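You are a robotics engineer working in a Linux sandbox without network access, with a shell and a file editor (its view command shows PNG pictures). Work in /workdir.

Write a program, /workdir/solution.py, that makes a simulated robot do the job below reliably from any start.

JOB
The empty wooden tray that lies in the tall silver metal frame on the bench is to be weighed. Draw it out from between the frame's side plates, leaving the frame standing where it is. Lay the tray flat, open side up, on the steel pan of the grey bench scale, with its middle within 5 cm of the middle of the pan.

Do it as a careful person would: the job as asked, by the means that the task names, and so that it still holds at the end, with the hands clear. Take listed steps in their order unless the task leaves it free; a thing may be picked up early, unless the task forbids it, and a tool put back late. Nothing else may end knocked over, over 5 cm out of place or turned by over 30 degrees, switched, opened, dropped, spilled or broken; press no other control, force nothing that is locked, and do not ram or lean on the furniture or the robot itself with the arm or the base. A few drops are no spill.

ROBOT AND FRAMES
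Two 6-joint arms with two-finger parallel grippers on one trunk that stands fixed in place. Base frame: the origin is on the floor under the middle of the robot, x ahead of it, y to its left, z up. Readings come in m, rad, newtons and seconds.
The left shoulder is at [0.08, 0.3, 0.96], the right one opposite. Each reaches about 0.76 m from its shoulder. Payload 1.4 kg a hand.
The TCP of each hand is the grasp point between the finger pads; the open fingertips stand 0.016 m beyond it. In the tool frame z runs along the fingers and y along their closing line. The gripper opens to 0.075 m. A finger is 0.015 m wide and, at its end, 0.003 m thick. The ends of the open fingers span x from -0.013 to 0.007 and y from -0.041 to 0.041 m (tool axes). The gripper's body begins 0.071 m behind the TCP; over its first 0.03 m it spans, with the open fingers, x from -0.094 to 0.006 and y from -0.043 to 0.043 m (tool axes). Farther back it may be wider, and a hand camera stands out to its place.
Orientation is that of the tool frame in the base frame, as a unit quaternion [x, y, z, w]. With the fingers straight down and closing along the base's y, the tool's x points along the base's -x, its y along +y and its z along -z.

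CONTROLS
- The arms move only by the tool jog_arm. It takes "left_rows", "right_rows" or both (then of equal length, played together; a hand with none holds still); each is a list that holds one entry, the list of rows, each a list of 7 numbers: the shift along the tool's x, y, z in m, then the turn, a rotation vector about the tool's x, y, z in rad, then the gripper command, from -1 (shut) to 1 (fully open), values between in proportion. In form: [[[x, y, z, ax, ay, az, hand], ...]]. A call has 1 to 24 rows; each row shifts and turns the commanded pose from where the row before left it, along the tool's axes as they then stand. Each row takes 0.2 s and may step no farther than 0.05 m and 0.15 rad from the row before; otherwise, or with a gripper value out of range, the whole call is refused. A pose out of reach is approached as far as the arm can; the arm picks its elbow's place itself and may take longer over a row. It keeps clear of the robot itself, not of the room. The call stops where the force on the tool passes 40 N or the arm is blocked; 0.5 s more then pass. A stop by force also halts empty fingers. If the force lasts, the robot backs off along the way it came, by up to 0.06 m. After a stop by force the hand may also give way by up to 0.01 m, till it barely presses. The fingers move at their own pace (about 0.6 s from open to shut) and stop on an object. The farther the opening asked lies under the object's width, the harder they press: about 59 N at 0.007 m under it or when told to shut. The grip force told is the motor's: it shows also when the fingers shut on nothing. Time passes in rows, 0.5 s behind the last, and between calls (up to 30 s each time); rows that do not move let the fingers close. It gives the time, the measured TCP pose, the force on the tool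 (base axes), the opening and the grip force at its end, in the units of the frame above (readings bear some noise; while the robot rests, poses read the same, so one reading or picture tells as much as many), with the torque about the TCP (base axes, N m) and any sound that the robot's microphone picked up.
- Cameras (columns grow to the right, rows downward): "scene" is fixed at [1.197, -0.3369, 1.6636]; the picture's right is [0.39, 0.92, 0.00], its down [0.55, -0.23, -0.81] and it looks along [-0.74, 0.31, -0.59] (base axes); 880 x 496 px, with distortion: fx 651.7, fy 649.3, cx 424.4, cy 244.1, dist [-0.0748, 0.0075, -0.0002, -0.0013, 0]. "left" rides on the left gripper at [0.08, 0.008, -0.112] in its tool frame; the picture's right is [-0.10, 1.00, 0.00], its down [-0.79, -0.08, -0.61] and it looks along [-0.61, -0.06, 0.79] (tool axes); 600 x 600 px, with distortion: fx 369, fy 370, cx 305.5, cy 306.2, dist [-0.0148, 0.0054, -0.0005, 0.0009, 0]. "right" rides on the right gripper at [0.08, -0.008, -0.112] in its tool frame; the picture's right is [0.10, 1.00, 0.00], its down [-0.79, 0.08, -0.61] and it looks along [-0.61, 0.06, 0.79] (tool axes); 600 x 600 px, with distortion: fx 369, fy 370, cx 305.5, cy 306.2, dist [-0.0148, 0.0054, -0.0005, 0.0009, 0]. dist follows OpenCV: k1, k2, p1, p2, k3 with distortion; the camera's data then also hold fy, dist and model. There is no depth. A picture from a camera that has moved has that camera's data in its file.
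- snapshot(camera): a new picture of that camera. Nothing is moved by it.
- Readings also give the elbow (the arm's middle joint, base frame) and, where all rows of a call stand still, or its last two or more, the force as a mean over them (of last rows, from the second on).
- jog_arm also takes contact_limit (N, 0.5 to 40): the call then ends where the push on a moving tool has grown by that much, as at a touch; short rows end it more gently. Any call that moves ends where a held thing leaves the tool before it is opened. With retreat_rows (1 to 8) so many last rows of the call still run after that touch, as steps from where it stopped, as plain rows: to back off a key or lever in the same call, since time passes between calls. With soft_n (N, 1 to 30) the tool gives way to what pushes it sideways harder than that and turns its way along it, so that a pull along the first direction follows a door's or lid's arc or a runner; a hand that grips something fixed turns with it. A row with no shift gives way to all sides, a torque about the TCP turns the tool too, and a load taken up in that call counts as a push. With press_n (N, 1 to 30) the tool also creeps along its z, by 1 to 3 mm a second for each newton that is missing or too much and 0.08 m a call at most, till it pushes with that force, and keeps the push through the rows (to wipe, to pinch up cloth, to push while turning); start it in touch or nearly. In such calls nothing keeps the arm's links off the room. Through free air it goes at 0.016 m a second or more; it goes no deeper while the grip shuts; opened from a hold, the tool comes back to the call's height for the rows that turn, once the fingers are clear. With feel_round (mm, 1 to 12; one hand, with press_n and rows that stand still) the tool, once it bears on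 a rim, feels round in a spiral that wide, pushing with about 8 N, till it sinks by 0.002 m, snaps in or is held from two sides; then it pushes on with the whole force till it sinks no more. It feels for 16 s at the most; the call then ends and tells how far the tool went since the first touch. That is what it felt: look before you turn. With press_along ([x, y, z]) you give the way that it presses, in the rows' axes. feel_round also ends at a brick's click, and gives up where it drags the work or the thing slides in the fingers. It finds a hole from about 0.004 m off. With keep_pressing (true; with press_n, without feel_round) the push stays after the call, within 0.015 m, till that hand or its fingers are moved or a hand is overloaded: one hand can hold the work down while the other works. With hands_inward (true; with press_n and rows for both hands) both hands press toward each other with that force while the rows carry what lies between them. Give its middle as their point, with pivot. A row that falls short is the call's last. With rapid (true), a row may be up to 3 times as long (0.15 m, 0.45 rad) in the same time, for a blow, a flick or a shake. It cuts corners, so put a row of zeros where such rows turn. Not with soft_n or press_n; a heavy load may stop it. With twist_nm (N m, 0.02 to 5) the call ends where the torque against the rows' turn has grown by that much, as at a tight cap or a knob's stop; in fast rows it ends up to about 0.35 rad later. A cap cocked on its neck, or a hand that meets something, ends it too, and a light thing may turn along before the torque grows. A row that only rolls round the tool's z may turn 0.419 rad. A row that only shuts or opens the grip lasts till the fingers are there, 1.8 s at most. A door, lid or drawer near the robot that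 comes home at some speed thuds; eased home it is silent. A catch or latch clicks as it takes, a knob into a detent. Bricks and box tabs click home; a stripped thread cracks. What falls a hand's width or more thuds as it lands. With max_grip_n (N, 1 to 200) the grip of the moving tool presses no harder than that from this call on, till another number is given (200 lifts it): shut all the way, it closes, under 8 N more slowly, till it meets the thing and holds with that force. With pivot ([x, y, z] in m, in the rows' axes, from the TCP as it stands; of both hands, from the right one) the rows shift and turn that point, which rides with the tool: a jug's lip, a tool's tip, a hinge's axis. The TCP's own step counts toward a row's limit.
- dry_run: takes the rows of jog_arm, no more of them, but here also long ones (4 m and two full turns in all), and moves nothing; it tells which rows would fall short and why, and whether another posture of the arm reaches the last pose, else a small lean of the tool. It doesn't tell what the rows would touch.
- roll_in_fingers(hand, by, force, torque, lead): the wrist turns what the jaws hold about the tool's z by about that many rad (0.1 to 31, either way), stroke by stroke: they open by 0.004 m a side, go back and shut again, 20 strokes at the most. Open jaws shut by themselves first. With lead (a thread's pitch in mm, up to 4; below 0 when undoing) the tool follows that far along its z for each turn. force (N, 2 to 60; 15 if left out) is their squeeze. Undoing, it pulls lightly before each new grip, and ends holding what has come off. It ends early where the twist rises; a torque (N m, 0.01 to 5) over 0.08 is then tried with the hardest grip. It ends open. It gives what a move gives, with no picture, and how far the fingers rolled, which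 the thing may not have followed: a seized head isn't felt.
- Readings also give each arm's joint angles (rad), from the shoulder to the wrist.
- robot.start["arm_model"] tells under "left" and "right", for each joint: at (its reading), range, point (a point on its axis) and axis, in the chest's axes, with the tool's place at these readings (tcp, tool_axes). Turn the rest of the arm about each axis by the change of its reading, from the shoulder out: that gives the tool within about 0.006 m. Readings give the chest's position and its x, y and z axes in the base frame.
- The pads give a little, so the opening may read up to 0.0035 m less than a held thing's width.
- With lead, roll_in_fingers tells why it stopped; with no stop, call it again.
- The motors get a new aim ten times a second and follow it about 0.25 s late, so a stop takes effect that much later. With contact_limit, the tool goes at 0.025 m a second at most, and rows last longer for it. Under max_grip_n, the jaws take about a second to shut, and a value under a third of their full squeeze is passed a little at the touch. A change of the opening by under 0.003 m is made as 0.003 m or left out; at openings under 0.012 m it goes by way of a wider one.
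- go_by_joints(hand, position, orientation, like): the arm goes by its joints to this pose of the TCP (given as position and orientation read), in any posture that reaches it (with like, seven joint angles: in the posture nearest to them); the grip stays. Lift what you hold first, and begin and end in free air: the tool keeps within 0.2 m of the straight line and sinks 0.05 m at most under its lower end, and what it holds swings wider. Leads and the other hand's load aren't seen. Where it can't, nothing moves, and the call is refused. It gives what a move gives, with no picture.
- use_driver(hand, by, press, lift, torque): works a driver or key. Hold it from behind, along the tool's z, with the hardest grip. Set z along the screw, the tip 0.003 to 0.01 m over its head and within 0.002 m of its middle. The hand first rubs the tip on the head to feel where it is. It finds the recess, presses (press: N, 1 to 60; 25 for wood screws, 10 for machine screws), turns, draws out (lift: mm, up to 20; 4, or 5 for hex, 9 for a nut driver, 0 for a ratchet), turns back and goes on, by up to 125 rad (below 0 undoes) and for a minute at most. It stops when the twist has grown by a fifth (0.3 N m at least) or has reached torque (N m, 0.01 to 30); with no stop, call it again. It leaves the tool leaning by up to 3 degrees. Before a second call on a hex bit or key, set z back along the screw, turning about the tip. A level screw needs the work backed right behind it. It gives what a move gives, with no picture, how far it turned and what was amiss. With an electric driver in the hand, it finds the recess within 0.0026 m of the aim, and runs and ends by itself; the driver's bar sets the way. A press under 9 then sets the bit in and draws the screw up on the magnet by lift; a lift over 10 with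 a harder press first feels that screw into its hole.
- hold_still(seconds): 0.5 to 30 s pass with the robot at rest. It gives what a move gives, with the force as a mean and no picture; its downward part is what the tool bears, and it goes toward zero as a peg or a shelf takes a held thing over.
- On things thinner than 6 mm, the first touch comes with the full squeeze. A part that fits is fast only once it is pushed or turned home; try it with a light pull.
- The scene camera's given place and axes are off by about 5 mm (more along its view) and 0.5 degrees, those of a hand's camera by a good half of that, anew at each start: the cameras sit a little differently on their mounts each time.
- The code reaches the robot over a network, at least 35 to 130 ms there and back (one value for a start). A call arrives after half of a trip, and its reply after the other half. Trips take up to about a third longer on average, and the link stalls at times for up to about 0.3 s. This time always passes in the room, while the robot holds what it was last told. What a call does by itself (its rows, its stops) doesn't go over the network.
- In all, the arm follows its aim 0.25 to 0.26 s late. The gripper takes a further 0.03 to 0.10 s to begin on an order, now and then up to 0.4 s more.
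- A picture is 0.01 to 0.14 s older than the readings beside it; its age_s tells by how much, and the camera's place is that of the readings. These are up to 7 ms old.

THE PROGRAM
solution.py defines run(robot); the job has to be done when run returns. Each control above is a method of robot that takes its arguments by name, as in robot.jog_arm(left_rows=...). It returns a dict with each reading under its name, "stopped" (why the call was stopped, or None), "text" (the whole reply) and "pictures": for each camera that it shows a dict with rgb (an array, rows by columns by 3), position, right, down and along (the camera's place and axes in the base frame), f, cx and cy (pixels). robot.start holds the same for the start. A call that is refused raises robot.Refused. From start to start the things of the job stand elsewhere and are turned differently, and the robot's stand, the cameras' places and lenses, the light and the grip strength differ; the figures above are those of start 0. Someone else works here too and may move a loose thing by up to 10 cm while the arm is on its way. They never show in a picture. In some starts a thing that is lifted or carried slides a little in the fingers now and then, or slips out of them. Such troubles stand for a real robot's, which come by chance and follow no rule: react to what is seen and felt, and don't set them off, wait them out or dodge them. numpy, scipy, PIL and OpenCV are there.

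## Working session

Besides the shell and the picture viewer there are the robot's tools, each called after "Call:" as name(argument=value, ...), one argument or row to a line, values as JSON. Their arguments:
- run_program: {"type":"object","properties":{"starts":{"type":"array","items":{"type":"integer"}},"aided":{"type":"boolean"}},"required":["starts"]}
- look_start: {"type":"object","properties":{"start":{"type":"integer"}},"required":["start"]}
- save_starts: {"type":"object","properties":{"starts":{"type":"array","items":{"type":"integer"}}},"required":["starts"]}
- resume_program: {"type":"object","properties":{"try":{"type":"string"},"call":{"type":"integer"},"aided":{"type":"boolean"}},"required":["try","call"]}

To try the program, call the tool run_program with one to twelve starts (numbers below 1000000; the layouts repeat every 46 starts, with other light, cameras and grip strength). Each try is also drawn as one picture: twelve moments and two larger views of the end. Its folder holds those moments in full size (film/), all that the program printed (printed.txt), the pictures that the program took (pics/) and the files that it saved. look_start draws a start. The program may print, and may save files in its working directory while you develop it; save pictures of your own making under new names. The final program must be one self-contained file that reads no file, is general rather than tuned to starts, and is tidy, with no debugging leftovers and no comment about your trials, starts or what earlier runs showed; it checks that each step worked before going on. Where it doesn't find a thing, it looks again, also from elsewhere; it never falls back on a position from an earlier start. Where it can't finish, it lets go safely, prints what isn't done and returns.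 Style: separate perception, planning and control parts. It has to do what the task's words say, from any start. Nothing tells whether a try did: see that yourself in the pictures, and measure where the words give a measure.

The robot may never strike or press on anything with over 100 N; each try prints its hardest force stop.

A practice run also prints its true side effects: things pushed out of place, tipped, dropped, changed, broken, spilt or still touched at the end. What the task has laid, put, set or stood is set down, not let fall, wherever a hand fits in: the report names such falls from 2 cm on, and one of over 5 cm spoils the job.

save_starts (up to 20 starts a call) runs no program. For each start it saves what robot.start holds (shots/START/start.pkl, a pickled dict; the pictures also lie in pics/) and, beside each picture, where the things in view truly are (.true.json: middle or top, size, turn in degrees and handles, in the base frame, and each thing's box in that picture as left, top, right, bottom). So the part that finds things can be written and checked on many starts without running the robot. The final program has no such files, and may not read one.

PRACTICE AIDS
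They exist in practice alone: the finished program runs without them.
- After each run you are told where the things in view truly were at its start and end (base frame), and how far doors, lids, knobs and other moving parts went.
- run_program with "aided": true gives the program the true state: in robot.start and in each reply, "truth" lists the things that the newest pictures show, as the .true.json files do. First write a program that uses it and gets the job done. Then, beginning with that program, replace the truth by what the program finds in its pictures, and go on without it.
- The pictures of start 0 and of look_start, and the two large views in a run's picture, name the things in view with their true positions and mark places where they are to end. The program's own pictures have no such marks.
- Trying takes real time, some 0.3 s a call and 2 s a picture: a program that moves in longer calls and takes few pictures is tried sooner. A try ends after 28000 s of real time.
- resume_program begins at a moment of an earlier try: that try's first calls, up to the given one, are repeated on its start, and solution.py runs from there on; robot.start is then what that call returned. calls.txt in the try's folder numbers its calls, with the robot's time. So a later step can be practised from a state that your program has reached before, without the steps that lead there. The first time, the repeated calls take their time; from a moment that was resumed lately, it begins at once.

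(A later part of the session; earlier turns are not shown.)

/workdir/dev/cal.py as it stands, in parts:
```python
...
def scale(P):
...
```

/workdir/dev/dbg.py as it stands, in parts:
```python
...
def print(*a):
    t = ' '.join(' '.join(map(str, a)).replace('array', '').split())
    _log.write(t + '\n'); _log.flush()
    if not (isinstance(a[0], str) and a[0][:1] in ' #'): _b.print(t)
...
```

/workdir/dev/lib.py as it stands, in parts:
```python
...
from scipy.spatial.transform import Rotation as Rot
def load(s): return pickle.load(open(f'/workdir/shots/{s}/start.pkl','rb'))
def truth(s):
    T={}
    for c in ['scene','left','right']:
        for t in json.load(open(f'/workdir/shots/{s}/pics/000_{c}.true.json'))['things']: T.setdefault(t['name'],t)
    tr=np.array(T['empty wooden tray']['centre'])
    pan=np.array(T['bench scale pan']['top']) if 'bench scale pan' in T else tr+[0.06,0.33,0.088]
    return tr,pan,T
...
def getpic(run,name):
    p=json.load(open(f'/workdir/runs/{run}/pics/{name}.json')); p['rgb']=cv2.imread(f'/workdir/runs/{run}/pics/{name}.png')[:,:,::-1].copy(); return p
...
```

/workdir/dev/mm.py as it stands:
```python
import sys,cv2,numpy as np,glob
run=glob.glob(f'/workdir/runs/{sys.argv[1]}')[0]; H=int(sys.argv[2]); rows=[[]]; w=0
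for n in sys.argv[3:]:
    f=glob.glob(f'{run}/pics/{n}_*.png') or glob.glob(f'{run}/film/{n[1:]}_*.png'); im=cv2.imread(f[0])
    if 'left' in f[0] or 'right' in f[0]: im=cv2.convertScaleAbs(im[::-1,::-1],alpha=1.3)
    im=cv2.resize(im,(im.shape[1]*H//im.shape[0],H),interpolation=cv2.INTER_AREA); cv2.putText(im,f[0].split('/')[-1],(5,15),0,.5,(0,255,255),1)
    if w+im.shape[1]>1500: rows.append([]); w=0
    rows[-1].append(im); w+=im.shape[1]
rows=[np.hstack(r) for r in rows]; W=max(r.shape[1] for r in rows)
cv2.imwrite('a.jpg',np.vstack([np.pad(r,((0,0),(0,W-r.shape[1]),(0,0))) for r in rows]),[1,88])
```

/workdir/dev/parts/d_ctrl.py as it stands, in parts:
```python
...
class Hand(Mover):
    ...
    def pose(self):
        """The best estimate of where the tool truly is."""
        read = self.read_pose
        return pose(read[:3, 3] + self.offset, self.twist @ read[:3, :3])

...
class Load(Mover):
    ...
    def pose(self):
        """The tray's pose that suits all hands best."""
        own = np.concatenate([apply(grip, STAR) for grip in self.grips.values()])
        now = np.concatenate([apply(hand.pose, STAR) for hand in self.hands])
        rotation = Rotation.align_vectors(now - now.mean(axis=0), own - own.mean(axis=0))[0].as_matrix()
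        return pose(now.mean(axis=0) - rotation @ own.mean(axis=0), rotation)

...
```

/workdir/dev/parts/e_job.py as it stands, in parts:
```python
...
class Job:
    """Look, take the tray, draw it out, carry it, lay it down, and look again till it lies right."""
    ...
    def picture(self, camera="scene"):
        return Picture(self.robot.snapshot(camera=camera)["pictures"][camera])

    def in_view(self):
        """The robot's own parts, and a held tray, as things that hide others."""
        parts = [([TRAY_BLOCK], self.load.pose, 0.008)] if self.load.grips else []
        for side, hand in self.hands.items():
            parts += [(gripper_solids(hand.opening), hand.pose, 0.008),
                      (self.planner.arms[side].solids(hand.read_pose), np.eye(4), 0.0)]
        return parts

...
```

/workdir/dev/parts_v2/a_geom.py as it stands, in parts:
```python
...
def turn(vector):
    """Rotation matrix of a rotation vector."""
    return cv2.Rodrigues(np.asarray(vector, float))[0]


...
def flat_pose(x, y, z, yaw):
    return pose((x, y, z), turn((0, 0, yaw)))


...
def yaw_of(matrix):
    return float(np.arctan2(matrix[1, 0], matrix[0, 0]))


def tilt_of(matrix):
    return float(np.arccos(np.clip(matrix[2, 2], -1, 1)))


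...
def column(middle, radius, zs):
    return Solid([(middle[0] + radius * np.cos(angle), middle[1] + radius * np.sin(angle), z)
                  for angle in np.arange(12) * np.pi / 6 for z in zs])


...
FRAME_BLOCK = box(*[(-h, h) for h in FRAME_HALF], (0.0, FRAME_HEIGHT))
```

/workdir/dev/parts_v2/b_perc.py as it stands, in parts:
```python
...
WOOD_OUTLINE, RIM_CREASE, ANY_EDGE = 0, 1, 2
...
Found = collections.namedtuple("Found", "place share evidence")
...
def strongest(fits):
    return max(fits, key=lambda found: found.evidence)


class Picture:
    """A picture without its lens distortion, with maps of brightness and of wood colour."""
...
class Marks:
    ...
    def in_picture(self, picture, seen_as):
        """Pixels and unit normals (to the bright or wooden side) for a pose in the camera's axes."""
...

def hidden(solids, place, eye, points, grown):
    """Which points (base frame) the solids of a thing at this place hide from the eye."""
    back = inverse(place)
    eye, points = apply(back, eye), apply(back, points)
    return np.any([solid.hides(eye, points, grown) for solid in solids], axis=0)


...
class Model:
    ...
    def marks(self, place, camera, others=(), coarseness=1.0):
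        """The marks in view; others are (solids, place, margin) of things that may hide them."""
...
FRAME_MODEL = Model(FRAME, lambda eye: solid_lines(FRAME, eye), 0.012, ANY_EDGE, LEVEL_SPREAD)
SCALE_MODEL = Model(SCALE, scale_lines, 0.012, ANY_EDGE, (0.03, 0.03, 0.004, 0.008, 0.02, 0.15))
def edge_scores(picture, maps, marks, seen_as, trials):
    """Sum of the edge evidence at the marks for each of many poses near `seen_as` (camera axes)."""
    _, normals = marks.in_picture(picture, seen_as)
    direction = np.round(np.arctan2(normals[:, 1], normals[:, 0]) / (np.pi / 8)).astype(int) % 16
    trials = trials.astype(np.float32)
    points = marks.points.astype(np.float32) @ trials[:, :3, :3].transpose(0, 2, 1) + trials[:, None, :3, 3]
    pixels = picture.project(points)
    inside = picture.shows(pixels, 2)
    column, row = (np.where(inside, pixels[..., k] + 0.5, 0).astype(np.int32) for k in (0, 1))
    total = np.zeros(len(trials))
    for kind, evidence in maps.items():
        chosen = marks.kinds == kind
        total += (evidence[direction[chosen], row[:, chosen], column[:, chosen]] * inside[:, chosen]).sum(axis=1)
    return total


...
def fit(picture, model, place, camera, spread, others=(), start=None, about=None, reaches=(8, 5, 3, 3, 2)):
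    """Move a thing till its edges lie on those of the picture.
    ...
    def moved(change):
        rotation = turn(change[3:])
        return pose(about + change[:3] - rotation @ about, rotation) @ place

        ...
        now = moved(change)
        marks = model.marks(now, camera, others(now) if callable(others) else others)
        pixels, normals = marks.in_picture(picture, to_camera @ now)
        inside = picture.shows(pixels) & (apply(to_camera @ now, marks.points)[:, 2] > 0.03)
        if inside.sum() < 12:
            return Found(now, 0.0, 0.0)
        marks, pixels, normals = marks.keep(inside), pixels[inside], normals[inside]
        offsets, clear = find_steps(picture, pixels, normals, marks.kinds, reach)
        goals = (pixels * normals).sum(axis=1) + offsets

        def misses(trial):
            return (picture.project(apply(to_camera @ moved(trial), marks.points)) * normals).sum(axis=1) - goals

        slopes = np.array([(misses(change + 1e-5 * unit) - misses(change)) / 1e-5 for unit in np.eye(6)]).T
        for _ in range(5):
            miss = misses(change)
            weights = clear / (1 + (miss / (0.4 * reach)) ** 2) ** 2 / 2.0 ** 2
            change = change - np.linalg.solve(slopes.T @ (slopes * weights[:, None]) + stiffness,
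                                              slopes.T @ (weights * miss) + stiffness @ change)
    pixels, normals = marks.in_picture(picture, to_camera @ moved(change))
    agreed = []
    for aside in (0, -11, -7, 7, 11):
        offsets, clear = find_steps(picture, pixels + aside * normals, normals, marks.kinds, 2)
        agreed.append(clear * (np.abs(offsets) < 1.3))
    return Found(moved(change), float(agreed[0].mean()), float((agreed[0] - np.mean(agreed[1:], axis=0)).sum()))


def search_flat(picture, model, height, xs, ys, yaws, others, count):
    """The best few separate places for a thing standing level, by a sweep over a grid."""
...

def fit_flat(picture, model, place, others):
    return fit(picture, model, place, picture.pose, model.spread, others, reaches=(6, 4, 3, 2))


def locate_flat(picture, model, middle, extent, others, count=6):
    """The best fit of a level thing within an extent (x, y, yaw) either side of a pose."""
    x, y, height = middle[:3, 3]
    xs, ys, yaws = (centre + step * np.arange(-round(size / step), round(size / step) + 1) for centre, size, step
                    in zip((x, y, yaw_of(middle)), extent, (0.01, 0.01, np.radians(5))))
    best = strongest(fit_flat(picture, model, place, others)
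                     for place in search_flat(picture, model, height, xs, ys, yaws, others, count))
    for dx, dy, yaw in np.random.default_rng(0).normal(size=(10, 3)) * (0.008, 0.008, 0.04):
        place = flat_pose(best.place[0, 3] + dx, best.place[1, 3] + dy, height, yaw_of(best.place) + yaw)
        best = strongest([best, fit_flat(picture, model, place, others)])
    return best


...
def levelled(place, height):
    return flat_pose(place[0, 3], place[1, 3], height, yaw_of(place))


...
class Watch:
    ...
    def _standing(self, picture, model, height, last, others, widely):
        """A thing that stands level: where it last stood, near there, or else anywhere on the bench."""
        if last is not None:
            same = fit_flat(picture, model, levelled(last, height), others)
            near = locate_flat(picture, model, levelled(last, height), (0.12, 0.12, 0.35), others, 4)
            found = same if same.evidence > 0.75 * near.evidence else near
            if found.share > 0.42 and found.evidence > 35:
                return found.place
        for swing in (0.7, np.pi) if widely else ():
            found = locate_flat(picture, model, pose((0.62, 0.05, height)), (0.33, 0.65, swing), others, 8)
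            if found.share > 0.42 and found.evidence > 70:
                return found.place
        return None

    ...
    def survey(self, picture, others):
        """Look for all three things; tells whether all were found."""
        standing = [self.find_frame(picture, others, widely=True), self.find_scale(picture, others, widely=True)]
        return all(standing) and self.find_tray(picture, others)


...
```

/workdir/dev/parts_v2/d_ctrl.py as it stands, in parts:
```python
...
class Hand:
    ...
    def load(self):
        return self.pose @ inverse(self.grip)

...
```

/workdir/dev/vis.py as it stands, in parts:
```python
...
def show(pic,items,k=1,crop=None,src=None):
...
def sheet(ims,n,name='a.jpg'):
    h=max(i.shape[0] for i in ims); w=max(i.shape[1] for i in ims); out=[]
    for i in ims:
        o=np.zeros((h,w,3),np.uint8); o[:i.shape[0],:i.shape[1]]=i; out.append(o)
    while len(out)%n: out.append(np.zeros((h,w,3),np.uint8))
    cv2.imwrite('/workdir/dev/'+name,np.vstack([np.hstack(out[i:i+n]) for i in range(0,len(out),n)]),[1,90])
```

View /workdir/dev/a.jpg

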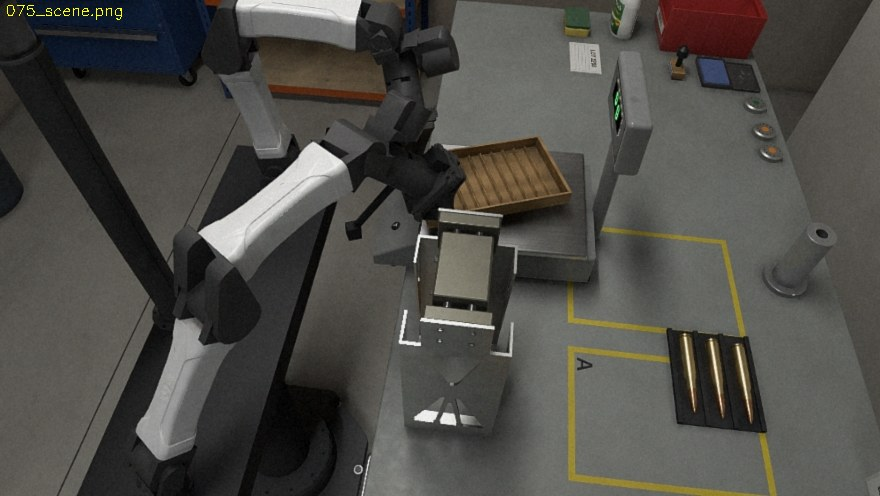

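```bash
cd /workdir/runs; sed -n '1,/^plan/p' 019_start10/dbg.txt | cut -c1-150 | grep -v "^#.* t=" | head -50; ls 019_start10/pics | head -12; cd ../dev; cat t1.py; python3 mm.py 019_start10 420 000 $(ls ../runs/019_start10/pics | sed -n 7p | cut -c1-3)
```

```text
tray fit [0.503 0.096 0.897] 0.18 20 0.0
tray fit [0.443 0.13 0.999] 0.35 34 0.0
route 0.01
route 0.044
#11 snap scene tray [0.46, -0.08, 0.897] -90.0 0
tray fit [0.455 0.031 0.898] 0.23 47 0.11
tray fit [0.441 0.185 0.999] 0.21 12 0.0
Setback: the frame, the scale or the tray is not to be found.
#12 snap scene tray [0.46, -0.08, 0.897] -90.0 0
tray fit [0.455 0.031 0.898] 0.23 49 0.11
tray fit [0.443 0.176 0.999] 0.22 14 0.0
Setback: the frame, the scale or the tray is not to be found.
#13 snap scene tray [0.46, -0.08, 0.897] -90.0 0
tray fit [0.456 0.031 0.898] 0.24 49 0.11
tray fit [0.433 0.137 0.999] 0.21 12 0.0
Setback: the frame, the scale or the tray is not to be found.
#14 snap scene tray [0.46, -0.08, 0.897] -90.0 0
tray fit [0.455 0.031 0.898] 0.23 48 0.11
tray fit [0.443 0.175 0.999] 0.2 12 0.0
Setback: the frame, the scale or the tray is not to be found.
#15 snap scene tray [0.46, -0.08, 0.897] -90.0 0
tray fit [0.455 0.031 0.898] 0.23 49 0.11
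tray fit [0.443 0.176 0.999] 0.22 13 0.0
Setback: the frame, the scale or the tray is not to be found.
#16 snap scene tray [0.46, -0.08, 0.897] -90.0 0
tray fit [ 0.456 -0.074 0.899] 0.85 161 0.52
tray fit [0.489 0.191 0.999] 0.11 10 0.0
tray from pan -0.059 -0.329 -0.088
option 3.09 1.8 0.002 [('right', ([-0.1 , -0.07, 0.01, -0. , 0.96])), ('left', ([-0.05, 0.07, 0.01, -0. , 0.44]))] [-0.008 0. 0.013] 0.19
option 3.21 1.84 0.005 [('right', ([-0.1 , -0.07, 0.01, -0. , 0.96])), ('left', ([ 0. , 0.07, 0.01, -0. , 0.86]))] [-0.008 0. 0.013] 0.19
option 3.34 0.98 0.01 [('right', ([-0.1 , -0.07, 0.01, -0. , 0.91])), ('left', ([-0.12, 0.05, 0.01, -1.57, 0.91]))] [-0.018 -0.012 0.013] 0.36
plan [('right', ([-0.1 , -0.07 , 0.01 , -0. , 0.908])), ('left', ([-0.122, 0.048, 0.01 , -1.571, 0.908]))]
000_left.json
000_left.png
000_right.json
000_right.png
000_scene.json
000_scene.png
014_scene.json
014_scene.png
015_scene.json
015_scene.png
016_scene.json
016_scene.png
from vis import *
for s in range(34):
    tr,pan,_=L.truth(s); pic=Picture(L.load(s)['pictures']['scene'])
    t0=time.time()
    F=locate_flat(pic,FRAME_MODEL,pose((.62,.05,.88)),(.33,.65,.7),[],4); fr=F.place
    S=locate_flat(pic,SCALE_MODEL,pose((.62,.05,.985)),(.33,.65,.7),[([FRAME_BLOCK],fr,0.002)],8)
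    T=locate_flat(pic,TRAY_MODEL,flat_pose(*fr[:2,3],.8975,yaw_of(fr)),(.1,.02,.09),[(FRAME,fr,0.002)],4)
    N=locate_flat(pic,TRAY_MODEL,flat_pose(*S.place[:2,3],.9985,0),(.1,.1,1.57),[(FRAME,fr,0.002),(SCALE[2:],S.place,.002)],4)
    f=lambda X,t:'%s %.1f sh %.2f n %d'%(((X.place[:3,3]-t)*1e3).round().astype(int),np.degrees(yaw_of(X.place)),X.share,X.evidence)
    print(s,'S',f(S,pan),'| F',f(F,np.r_[tr[:2],.88]),'| T',f(T,tr),'| F-T',((fr-T.place)[:2,3]*1e3).round(),'S-T',(((S.place-T.place)[:2,3]-(pan-tr)[:2])*1e3).round(),'null %.2f %d'%N[1:],'%.1fs'%(time.time()-t0))
```

View /workdir/dev/a.jpg

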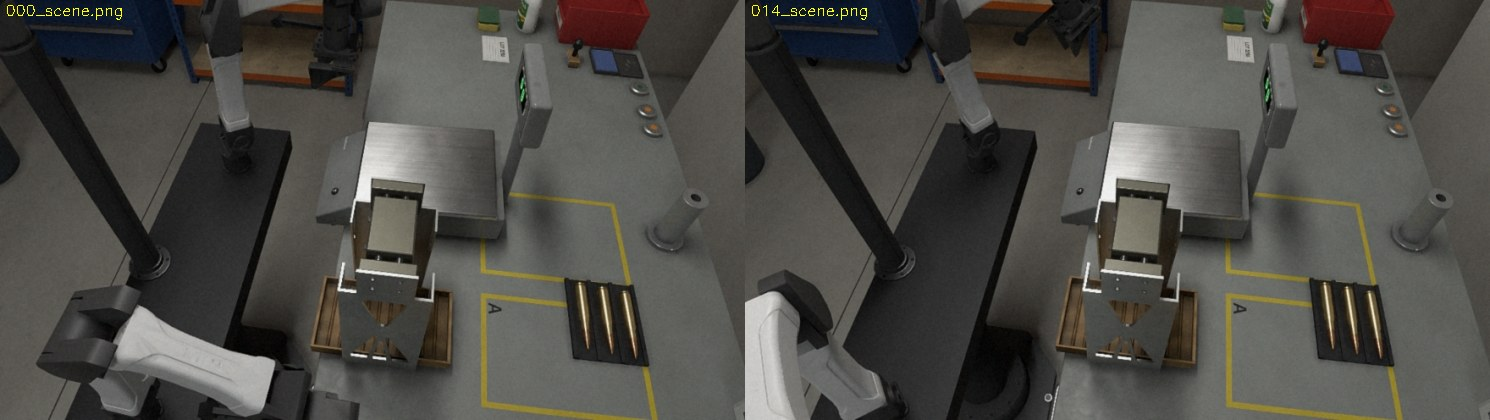

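```bash
cd /workdir/dev; export OMP_NUM_THREADS=1 OPENBLAS_NUM_THREADS=1; cat > t11.py <<'E'
from vis import *
import sys
class R: pass
def job(st):
    r=R(); r.start=st; return Job(r)
s=10; st=L.load(s); J=job(st); tr,pan,_=L.truth(s)
ims=[]
for pic,oth in ((Picture(st['pictures']['scene']),J.in_view()),(Picture(L.getpic('019_start10','014_scene')),[])):
    xs,ys,yaws=(c+step*np.arange(-round(size/step),round(size/step)+1) for c,size,step in zip((.62,.05,0),(.33,.65,.7),(.01,.01,np.radians(5))))
    for p in search_flat(pic,FRAME_MODEL,.88,xs,ys,yaws,oth,12):
        f=fit_flat(pic,FRAME_MODEL,p,oth); print(p[:2,3].round(2),round(np.degrees(yaw_of(p))),'->',f.place[:3,3].round(3),round(np.degrees(yaw_of(f.place))),round(f.share,2),round(f.evidence))
    f=fit_flat(pic,FRAME_MODEL,flat_pose(*tr[:2],.88,0),oth); print('true',f.place[:3,3].round(3),round(f.share,2),round(f.evidence))
    g=locate_flat(pic,FRAME_MODEL,pose((.62,.05,.88)),(.33,.65,.7),oth,8); print('loc',g.place[:3,3].round(3),round(g.share,2),round(g.evidence))
    ims+=[show(pic,[(FRAME_MODEL,x.place,pic.pose,oth)],2,(300,100,600,470)) for x in (f,g)]
sheet(ims[:2]+ims[3:],3)
E
python3 t11.py
```

```text
[ 0.44 -0.07] 10 -> [ 0.442 -0.07   0.88 ] 11 0.35 35
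[0.45 0.08] 10 -> [0.447 0.083 0.88 ] 9 0.39 92
[0.62 0.28] -5 -> [0.619 0.282 0.88 ] -5 0.2 39
[ 0.45 -0.07] -10 -> [ 0.446 -0.069  0.88 ] -8 0.45 92
[ 0.31 -0.04] -10 -> [ 0.311 -0.039  0.88 ] -10 0.32 49
[0.45 0.1 ] 10 -> [0.447 0.097 0.88 ] 9 0.4 93
[0.45 0.05] 10 -> [0.448 0.054 0.88 ] 9 0.39 69
[0.61 0.25] -5 -> [0.609 0.251 0.88 ] -4 0.22 45
[0.62 0.33] -15 -> [0.619 0.325 0.88 ] -15 0.22 21
[ 0.45 -0.04] -10 -> [ 0.448 -0.042  0.881] -9 0.36 64
[0.47 0.09] -10 -> [0.467 0.086 0.881] -8 0.37 94
[ 0.31 -0.01] -15 -> [ 0.31  -0.012  0.88 ] -15 0.26 15
true [ 0.457 -0.08   0.879] 0.55 108
loc [0.446 0.092 0.88 ] 0.43 110
[0.45 0.07] 10 -> [0.448 0.073 0.88 ] 9 0.44 116
[ 0.44 -0.07] 10 -> [ 0.441 -0.069  0.879] 11 0.37 47
[0.62 0.28] -5 -> [0.62  0.281 0.88 ] -6 0.21 44
[ 0.44 -0.07] -10 -> [ 0.442 -0.07   0.88 ] -11 0.37 51
[0.62 0.33] -15 -> [0.619 0.327 0.88 ] -15 0.23 24
[ 0.31 -0.03] -10 -> [ 0.31 -0.03  0.88] -9 0.31 55
[0.45 0.1 ] 10 -> [0.447 0.098 0.88 ] 9 0.38 87
[0.45 0.05] 10 -> [0.451 0.055 0.88 ] 10 0.41 96
[0.61 0.25] -5 -> [0.609 0.251 0.88 ] -4 0.22 49
[ 0.45 -0.04] -10 -> [ 0.448 -0.04   0.881] -9 0.36 65
[ 0.31 -0.01] -10 -> [ 0.308 -0.01   0.88 ] -9 0.33 55
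[0.47 0.07] -10 -> [0.467 0.071 0.881] -9 0.4 100
true [ 0.457 -0.079  0.879] 0.55 110
loc [0.448 0.073 0.88 ] 0.44 116
```

View /workdir/dev/a.jpg

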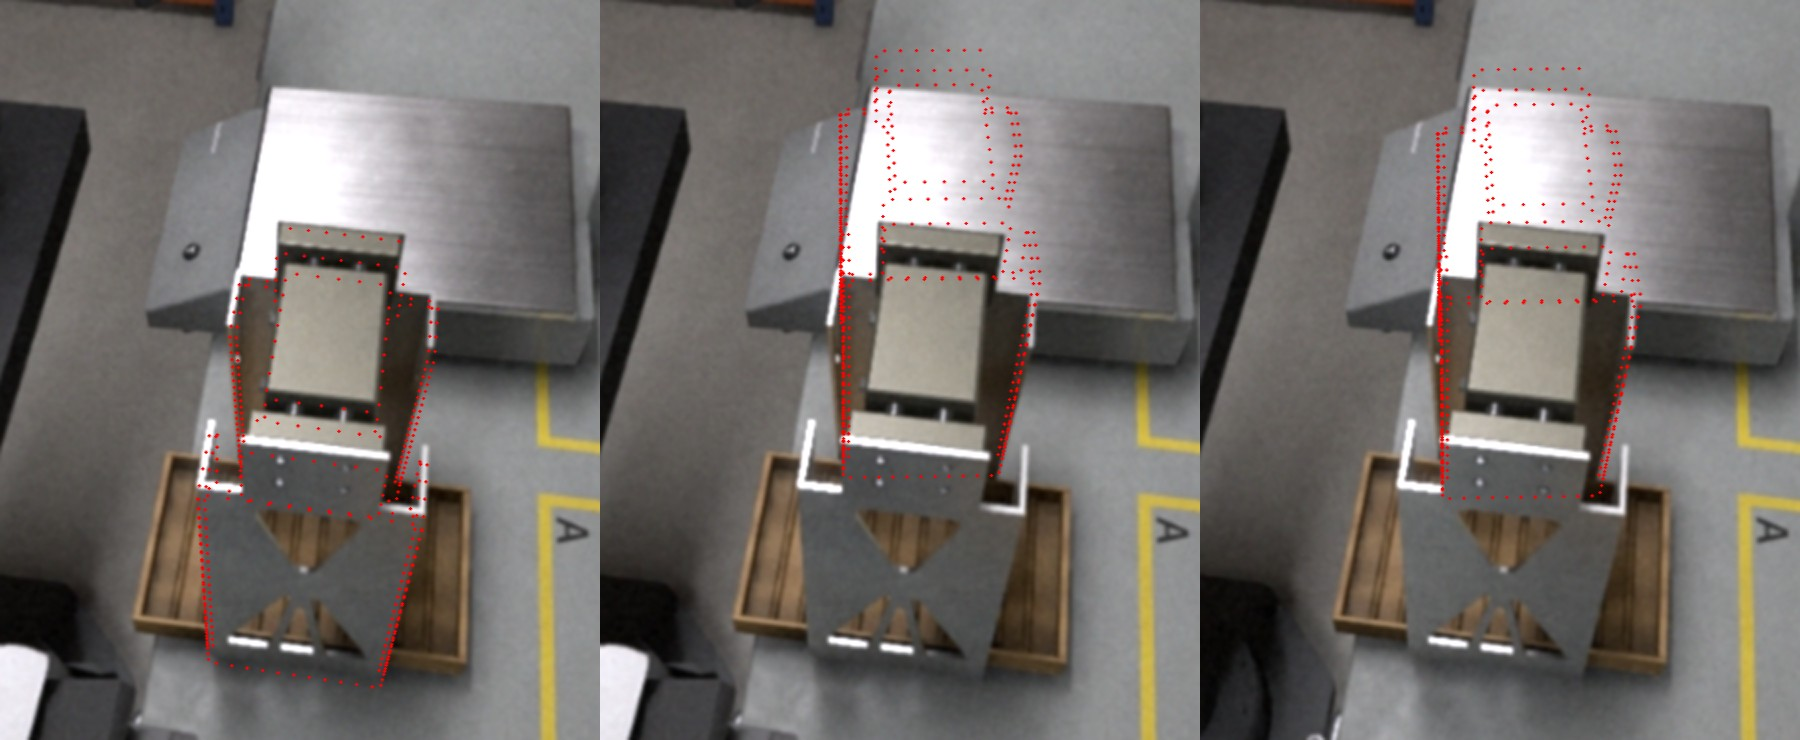

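Call:
save_starts(
  starts=[46,47,48,49,50,51,52,53,54,55,56,57,58,59,60,61,62,63,64,65],
)

```text
shots/46: start.pkl, pics/000_scene.true.json, pics/000_right.true.json, pics/000_left.true.json
shots/47: start.pkl, pics/000_scene.true.json, pics/000_right.true.json, pics/000_left.true.json
shots/48: start.pkl, pics/000_scene.true.json, pics/000_right.true.json, pics/000_left.true.json
shots/49: start.pkl, pics/000_scene.true.json, pics/000_right.true.json, pics/000_left.true.json
shots/50: start.pkl, pics/000_scene.true.json, pics/000_right.true.json, pics/000_left.true.json
shots/51: start.pkl, pics/000_scene.true.json, pics/000_right.true.json, pics/000_left.true.json
shots/52: start.pkl, pics/000_scene.true.json, pics/000_right.true.json, pics/000_left.true.json
shots/53: start.pkl, pics/000_scene.true.json, pics/000_right.true.json, pics/000_left.true.json
shots/54: start.pkl, pics/000_scene.true.json, pics/000_right.true.json, pics/000_left.true.json
shots/55: start.pkl, pics/000_scene.true.json, pics/000_right.true.json, pics/000_left.true.json
shots/56: start.pkl, pics/000_scene.true.json, pics/000_right.true.json, pics/000_left.true.json
shots/57: start.pkl, pics/000_scene.true.json, pics/000_right.true.json, pics/000_left.true.json
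shots/58: start.pkl, pics/000_scene.true.json, pics/000_right.true.json, pics/000_left.true.json
shots/59: start.pkl, pics/000_scene.true.json, pics/000_right.true.json, pics/000_left.true.json
shots/60: start.pkl, pics/000_scene.true.json, pics/000_right.true.json, pics/000_left.true.json
shots/61: start.pkl, pics/000_scene.true.json, pics/000_right.true.json, pics/000_left.true.json
shots/62: start.pkl, pics/000_scene.true.json, pics/000_right.true.json, pics/000_left.true.json
shots/63: start.pkl, pics/000_scene.true.json, pics/000_right.true.json, pics/000_left.true.json
shots/64: start.pkl, pics/000_scene.true.json, pics/000_right.true.json, pics/000_left.true.json
shots/65: start.pkl, pics/000_scene.true.json, pics/000_right.true.json, pics/000_left.true.json
```

Call:
save_starts(
  starts=[66,67,68,69,70,71,72,73,74,75,76,77,78,79,92,93,94,95,96,97],
)

```text
shots/66: start.pkl, pics/000_scene.true.json, pics/000_right.true.json, pics/000_left.true.json
shots/67: start.pkl, pics/000_scene.true.json, pics/000_right.true.json, pics/000_left.true.json
shots/68: start.pkl, pics/000_scene.true.json, pics/000_right.true.json, pics/000_left.true.json
shots/69: start.pkl, pics/000_scene.true.json, pics/000_right.true.json, pics/000_left.true.json
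shots/70: start.pkl, pics/000_scene.true.json, pics/000_right.true.json, pics/000_left.true.json
shots/71: start.pkl, pics/000_scene.true.json, pics/000_right.true.json, pics/000_left.true.json
shots/72: start.pkl, pics/000_scene.true.json, pics/000_right.true.json, pics/000_left.true.json
shots/73: start.pkl, pics/000_scene.true.json, pics/000_right.true.json, pics/000_left.true.json
shots/74: start.pkl, pics/000_scene.true.json, pics/000_right.true.json, pics/000_left.true.json
shots/75: start.pkl, pics/000_scene.true.json, pics/000_right.true.json, pics/000_left.true.json
shots/76: start.pkl, pics/000_scene.true.json, pics/000_right.true.json, pics/000_left.true.json
shots/77: start.pkl, pics/000_scene.true.json, pics/000_right.true.json, pics/000_left.true.json
shots/78: start.pkl, pics/000_scene.true.json, pics/000_right.true.json, pics/000_left.true.json
shots/79: start.pkl, pics/000_scene.true.json, pics/000_right.true.json, pics/000_left.true.json
shots/92: start.pkl, pics/000_scene.true.json, pics/000_right.true.json, pics/000_left.true.json
shots/93: start.pkl, pics/000_scene.true.json, pics/000_right.true.json, pics/000_left.true.json
shots/94: start.pkl, pics/000_scene.true.json, pics/000_right.true.json, pics/000_left.true.json
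shots/95: start.pkl, pics/000_scene.true.json, pics/000_right.true.json, pics/000_left.true.json
shots/96: start.pkl, pics/000_scene.true.json, pics/000_right.true.json, pics/000_left.true.json
shots/97: start.pkl, pics/000_scene.true.json, pics/000_right.true.json, pics/000_left.true.json
```

Call:
save_starts(
  starts=[98,99,100,101,102,103,104,105,106,107,108,109,110,111,112,113,114,115,116,117],
)

```text
shots/98: start.pkl, pics/000_scene.true.json, pics/000_right.true.json, pics/000_left.true.json
shots/99: start.pkl, pics/000_scene.true.json, pics/000_right.true.json, pics/000_left.true.json
shots/100: start.pkl, pics/000_scene.true.json, pics/000_right.true.json, pics/000_left.true.json
shots/101: start.pkl, pics/000_scene.true.json, pics/000_right.true.json, pics/000_left.true.json
shots/102: start.pkl, pics/000_scene.true.json, pics/000_right.true.json, pics/000_left.true.json
shots/103: start.pkl, pics/000_scene.true.json, pics/000_right.true.json, pics/000_left.true.json
shots/104: start.pkl, pics/000_scene.true.json, pics/000_right.true.json, pics/000_left.true.json
shots/105: start.pkl, pics/000_scene.true.json, pics/000_right.true.json, pics/000_left.true.json
shots/106: start.pkl, pics/000_scene.true.json, pics/000_right.true.json, pics/000_left.true.json
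shots/107: start.pkl, pics/000_scene.true.json, pics/000_right.true.json, pics/000_left.true.json
shots/108: start.pkl, pics/000_scene.true.json, pics/000_right.true.json, pics/000_left.true.json
shots/109: start.pkl, pics/000_scene.true.json, pics/000_right.true.json, pics/000_left.true.json
shots/110: start.pkl, pics/000_scene.true.json, pics/000_right.true.json, pics/000_left.true.json
shots/111: start.pkl, pics/000_scene.true.json, pics/000_right.true.json, pics/000_left.true.json
shots/112: start.pkl, pics/000_scene.true.json, pics/000_right.true.json, pics/000_left.true.json
shots/113: start.pkl, pics/000_scene.true.json, pics/000_right.true.json, pics/000_left.true.json
shots/114: start.pkl, pics/000_scene.true.json, pics/000_right.true.json, pics/000_left.true.json
shots/115: start.pkl, pics/000_scene.true.json, pics/000_right.true.json, pics/000_left.true.json
shots/116: start.pkl, pics/000_scene.true.json, pics/000_right.true.json, pics/000_left.true.json
shots/117: start.pkl, pics/000_scene.true.json, pics/000_right.true.json, pics/000_left.true.json
```

```bash
cd /workdir/dev; export OMP_NUM_THREADS=1 OPENBLAS_NUM_THREADS=1; python3 - <<'E'
s=open('parts/b_perc.py').read()
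s=s.replace('''def hidden(solids, place, eye, points, grown):''','''def worth(pixels, normals, kinds):
    """What each mark counts for: metal edges that fall together in the picture share their evidence."""
    if ANY_EDGE not in kinds:
        return np.ones(len(kinds))
    apart = pixels[:, None] - pixels
    across = (apart * normals).sum(axis=2) ** 2
    along = (apart ** 2).sum(axis=2) - across
    return 2 / (np.exp(-across / 8 - along / 128) * (normals @ normals.T) ** 8).sum(axis=1).clip(1)


def hidden(solids, place, eye, points, grown):''')
s=s.replace('''    _, normals = marks.in_picture(picture, seen_as)
''','''    middles, normals = marks.in_picture(picture, seen_as)
    weights = worth(middles, normals, marks.kinds)
''')
s=s.replace('''        total += (evidence[direction[chosen], row[:, chosen], column[:, chosen]] * inside[:, chosen]).sum(axis=1)''','''        total += (evidence[direction[chosen], row[:, chosen], column[:, chosen]] * inside[:, chosen]) @ weights[chosen]''')
s=s.replace('''        goals = (pixels * normals).sum(axis=1) + offsets
''','''        goals, counts = (pixels * normals).sum(axis=1) + offsets, worth(pixels, normals, marks.kinds)
''')
s=s.replace("weights = clear / (1 +","weights = counts * clear / (1 +")
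s=s.replace('''    return Found(moved(change), float(agreed[0].mean()), float((agreed[0] - np.mean(agreed[1:], axis=0)).sum()))''','''    beyond_chance = agreed[0] - np.mean(agreed[1:], axis=0)
    return Found(moved(change), float(np.average(agreed[0], weights=counts)), float(counts @ beyond_chance))''')
open('parts/b_perc.py','w').write(s)
E
cat > t11.py <<'E'
from vis import *
import sys,os,vis
vis.print=lambda *a:None
class R: pass
def job(st):
    r=R(); r.start=st; return Job(r)
ALL=sorted(int(d) for d in os.listdir('/workdir/shots'))
if __name__=='__main__':
  for s in ALL[int(sys.argv[1])::2]:
    st=L.load(s); J=job(st); tr,pan,_=L.truth(s); pic=Picture(st['pictures']['scene']); oth=J.in_view(); out=[]
    xs,ys,yaws=(c+step*np.arange(-round(size/step),round(size/step)+1) for c,size,step in zip((.62,.05,0),(.33,.65,.7),(.01,.01,np.radians(5))))
    t0=time.time()
    for M,h,t,o in ((FRAME_MODEL,.88,tr,oth),(SCALE_MODEL,.985,pan,oth+[([FRAME_BLOCK],pose((*tr[:2],.88)),.002)])):
        F=[fit_flat(pic,M,p,o) for p in search_flat(pic,M,h,xs,ys,yaws,o,8)]
        good=[np.linalg.norm(f.place[:2,3]-t[:2])<.03 for f in F]
        g=max([f for f,k in zip(F,good) if k],key=lambda f:f.evidence,default=None); b=max([f for f,k in zip(F,good) if not k],key=lambda f:f.evidence,default=None)
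        out.append(('rank %d %s y%.0f %.2f %3d'%(good.index(True),((g.place[:2,3]-t[:2])*1e3).round().astype(int),np.degrees(yaw_of(g.place)),g.share,g.evidence) if g else 'MISS')+(' vs %.2f %3d %s'%(b.share,b.evidence,((b.place[:2,3]-t[:2])*1e2).round().astype(int)) if b else ''))
    print(s,' | '.join(out),'%.1f'%(time.time()-t0),flush=True)
E
(python3 t11.py 0 > o1.txt & python3 t11.py 1 > o2.txt; wait); sort -n o1.txt o2.txt | tr -s ' ' > o3.txt; python3 - <<'E'
import re
for l in open('/workdir/dev/o3.txt'):
    bad=False
    for p in l.split('|'):
        m=re.search(r'rank (\d) .*? (\d\.\d\d) (\d+)(?: vs (\d\.\d\d) (\d+))?',p)
        if not m or int(m[1])>0 or float(m[2])<.5 or int(m[3])<70 or (m[5] and int(m[5])>.65*int(m[3])): bad=True
    if bad: print(l,end='')
E
```

```text
2 rank 0 [4 7] y1 0.57 48 vs 0.44 29 [-4 -1] | rank 0 [-4 4] y0 0.51 62 vs 0.41 18 [-26 -23] 7.0
4 rank 0 [ 6 -4] y-0 0.56 57 vs 0.34 28 [ 0 -13] | rank 1 [ 3 -25] y5 0.52 43 vs 0.23 27 [-12 -37] 6.1
10 rank 0 [-3 5] y0 0.62 65 vs 0.34 21 [0 4] | rank 0 [-6 5] y1 0.70 85 vs 0.28 22 [ 0 -8] 7.5
11 rank 0 [ -5 -10] y0 0.76 62 | rank 0 [ -7 -12] y-0 0.80 77 vs 0.30 33 [ 20 -40] 7.6
20 rank 0 [-14 7] y0 0.73 60 vs 0.37 14 [ 3 -2] | rank 0 [-14 5] y0 0.70 73 vs 0.36 25 [-2 -4] 6.7
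22 rank 0 [-16 8] y0 0.71 62 vs 0.40 7 [-4 2] | rank 0 [-18 6] y0 0.74 94 vs 0.36 19 [-1 -4] 7.5
25 rank 0 [-4 2] y-0 0.64 82 vs 0.43 37 [-3 2] | rank 0 [-8 7] y-0 0.49 79 vs 0.28 49 [7 0] 7.2
26 rank 0 [-5 -8] y0 0.77 63 vs 0.43 10 [ 6 -4] | rank 0 [-5 -8] y1 0.62 76 vs 0.32 9 [ -2 -66] 7.0
28 rank 0 [ 0 -7] y-0 0.75 80 vs 0.47 27 [13 -4] | rank 0 [-2 -4] y0 0.46 79 vs 0.38 65 [3 0] 7.1
50 rank 0 [ 10 -13] y1 0.65 91 vs 0.39 23 [-4 -1] | rank 0 [ 0 -23] y3 0.49 69 vs 0.25 24 [ 7 -2] 8.6
53 rank 0 [7 3] y-0 0.77 69 vs 0.49 13 [ 27 -25] | rank 0 [6 3] y0 0.68 77 vs 0.46 37 [5 0] 8.4
55 rank 0 [1 1] y1 0.76 55 vs 0.35 15 [ -4 -15] | rank 0 [1 3] y-0 0.71 67 vs 0.40 26 [3 1] 8.5
60 rank 0 [-4 4] y0 0.77 58 vs 0.43 20 [19 6] | rank 0 [-5 6] y0 0.68 91 vs 0.45 43 [-1 3] 8.6
65 rank 0 [-1 -4] y0 0.72 57 vs 0.45 17 [ 4 -3] | rank 0 [ 1 -10] y1 0.70 87 vs 0.36 25 [-10 -72] 8.3
66 rank 0 [-3 -4] y0 0.75 112 vs 0.40 26 [-7 1] | rank 0 [-6 2] y-0 0.52 85 vs 0.38 56 [ 3 -1] 8.4
69 rank 0 [-13 -5] y0 0.75 67 vs 0.48 25 [-8 0] | rank 0 [-15 -9] y0 0.68 84 vs 0.39 28 [-2 -4] 8.3
77 rank 0 [6 1] y1 0.78 60 vs 0.31 12 [31 33] | rank 0 [2 3] y1 0.74 100 vs 0.42 51 [9 0] 8.3
78 rank 1 [-17 14] y-3 0.50 62 vs 0.55 68 [-2 2] | rank 0 [-2 4] y-0 0.57 89 vs 0.34 36 [1 3] 8.2
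93 rank 0 [-3 -2] y0 0.76 105 vs 0.38 26 [-4 -1] | rank 0 [-2 -1] y-0 0.66 99 vs 0.54 67 [3 0] 7.7
96 rank 0 [-1 0] y-0 0.68 99 vs 0.32 11 [-5 2] | rank 0 [-7 4] y-0 0.45 48 vs 0.22 22 [ 7 -2] 8.0
97 rank 0 [-11 10] y1 0.80 68 vs 0.45 17 [3 3] | rank 0 [-14 9] y1 0.69 78 vs 0.37 23 [-2 3] 7.8
98 rank 0 [-10 20] y1 0.73 63 vs 0.53 39 [-1 3] | rank 2 [-12 18] y2 0.61 48 vs 0.78 66 [-1 3] 8.0
101 rank 0 [-8 3] y-1 0.57 59 vs 0.38 20 [6 0] | rank 0 [-4 11] y-0 0.58 87 vs 0.34 33 [-1 3] 8.0
105 rank 0 [ 17 -17] y0 0.69 45 vs 0.49 17 [ 3 -4] | rank 0 [ 20 -14] y0 0.62 71 vs 0.31 31 [10 -2] 8.2
110 rank 0 [ 3 -2] y-0 0.80 59 vs 0.50 19 [-3 1] | rank 0 [ 6 -5] y0 0.68 88 vs 0.39 32 [ 5 -1] 7.5
114 rank 0 [ -1 -13] y0 0.70 68 vs 0.43 27 [ 0 -3] | rank 0 [ -4 -20] y0 0.66 54 vs 0.25 37 [ 23 -42] 7.5
115 rank 0 [-14 -5] y0 0.58 67 vs 0.39 29 [-4 -1] | rank 0 [-6 -5] y1 0.62 107 vs 0.29 28 [-1 -4] 7.4
117 rank 0 [3 1] y-0 0.75 97 vs 0.41 30 [0 3] | rank 0 [-4 1] y0 0.58 64 vs 0.46 43 [-1 3] 7.4
```

```bash
cd /workdir/dev; export OMP_NUM_THREADS=1 OPENBLAS_NUM_THREADS=1; python3 - <<'E'
s=open('parts/b_perc.py').read()
s=s.replace("found.share > 0.42 and found.evidence > 35","found.share > 0.42 and found.evidence > 22")
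s=s.replace("found.share > 0.42 and found.evidence > 70","found.share > 0.42 and found.evidence > 35")
s=s.replace('''def fit_flat(picture, model, place, others):
    return fit(picture, model, place, picture.pose, model.spread, others, reaches=(6, 4, 3, 2))
''','''def fit_flat(picture, model, place, others, start=None):
    return fit(picture, model, place, picture.pose, model.spread, others, start, reaches=(6, 4, 3, 2))
''')
s=s.replace('''    for dx, dy, yaw in np.random.default_rng(0).normal(size=(10, 3)) * (0.008, 0.008, 0.04):
        place = flat_pose(best.place[0, 3] + dx, best.place[1, 3] + dy, height, yaw_of(best.place) + yaw)
        best = strongest([best, fit_flat(picture, model, place, others)])
''','''    for change in np.random.default_rng(0).normal(size=(14, 6)) * np.minimum(model.spread, np.repeat((0.008, 0.04), 3)):
        start = best.place @ pose(change[:3], turn(change[3:]))
        best = strongest([best, fit_flat(picture, model, levelled(start, height), others, start)])
''')
open('parts/b_perc.py','w').write(s)
E
cat > t12.py <<'E'
from t11 import *
for s in ALL[int(sys.argv[1])::2]:
    st=L.load(s); J=job(st); tr,pan,T=L.truth(s); pic=Picture(st['pictures']['scene']); t0=time.time()
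    if 'bench scale' in T and T['bench scale']['centre'][2]<1.057: pan=tr+[.056,.33,.083]
    ok=J.watch.survey(pic,J.in_view()); W=J.watch
    if not ok: print(s,'FAIL',W.frame is None,W.scale is None); continue
    e=lambda a,b:((a[:2,3]-b[:2])*1e3)
    et,es,ef=e(W.tray,tr),e(W.scale,pan),e(W.frame,tr)
    print(s,*np.r_[et,es-et,ef-et,(W.scale[2,3]-pan[2])*1e3,np.degrees([yaw_of(W.tray),yaw_of(W.scale),yaw_of(W.frame),tilt_of(W.scale)]),time.time()-t0].round(1),flush=True)
E
(python3 t12.py 0 > o1.txt & python3 t12.py 1 > o2.txt; wait); cat > t12s.py <<'E'
import numpy as np
np.set_printoptions(suppress=True,linewidth=150,precision=1)
L=[l.split() for f in('o1.txt','o2.txt') for l in open(f)]
print([l for l in L if 'FAIL' in l]); A=np.array([l for l in L if 'FAIL' not in l],float)
print('start trayxy scale-tray frame-tray z yawT yawS yawF tiltS time'); print('mean',A.mean(0)[1:]); print('std',A.std(0)[1:])
for a in A[np.argsort(A[:,0])]:
    if np.hypot(*a[1:3])>22 or np.hypot(*a[3:5])>10 or np.hypot(*a[5:7])>10 or abs(a[8:11]).max()>2: print(a)
E
python3 t12s.py
```

```text
Still running in the background as job /tmp/bash_jobs.1000/65a905dc4c22 (pid 5525).
```

```bash
cat /tmp/bash_jobs.1000/65a905dc4c22/stdout | tail -40; cat /tmp/bash_jobs.1000/65a905dc4c22/stderr | tail; cd /workdir/dev; wc -l parts/*.py; cat mk.sh
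```

```text
[]
start trayxy scale-tray frame-tray z yawT yawS yawF tiltS time
mean [-0.6 -0.9  0.3 -1.3 -0.3 -0.3  1.1  0.1  0.2  0.1  0.5 13.1]
std [6.8 7.5 3.2 4.1 2.  1.9 2.8 0.4 0.4 0.6 0.5 1.1]
[  1.   -3.6  -3.2  -7.6 -10.7  -2.4  -1.9  -0.9   0.7   0.3   0.3   0.2  11. ]
[  4.    7.1  -4.8  -2.4 -13.3  -1.   -3.1   5.3   0.    0.2  -0.    1.8  10.9]
[ 50.    8.5 -12.9  -4.7 -10.1   1.9   0.2   3.1   0.8   1.2   0.6   1.   14.1]
[ 57.   -1.3 -11.3 -10.4   3.3  -9.1   0.7  -2.2  -0.4  -0.2   0.2   1.   13.4]
[ 78.  -13.3   6.9   8.8  -3.5 -10.4  12.    5.   -0.7   0.7  -4.3   0.5  13.4]
[98.  -9.7 22.3 -0.9 10.8  0.1 -2.3  1.1  1.3  1.3  1.   0.6 13. ]
[105.   17.8 -18.6   3.9   4.5   0.4   0.7   0.7   0.1   0.3   1.    0.4  13.7]
  168 parts/a_geom.py
  432 parts/b_perc.py
  403 parts/c_plan.py
  160 parts/d_ctrl.py
  216 parts/e_job.py
 1379 total
#!/bin/bash
cd /workdir/dev
if [ "$1" = final ]; then cat parts/*.py | grep -v '# DEBUG$' > ../solution.py; else cat parts/*.py dbg.py > ../solution.py; fi
python3 -m py_compile ../solution.py && wc -l ../solution.py
```

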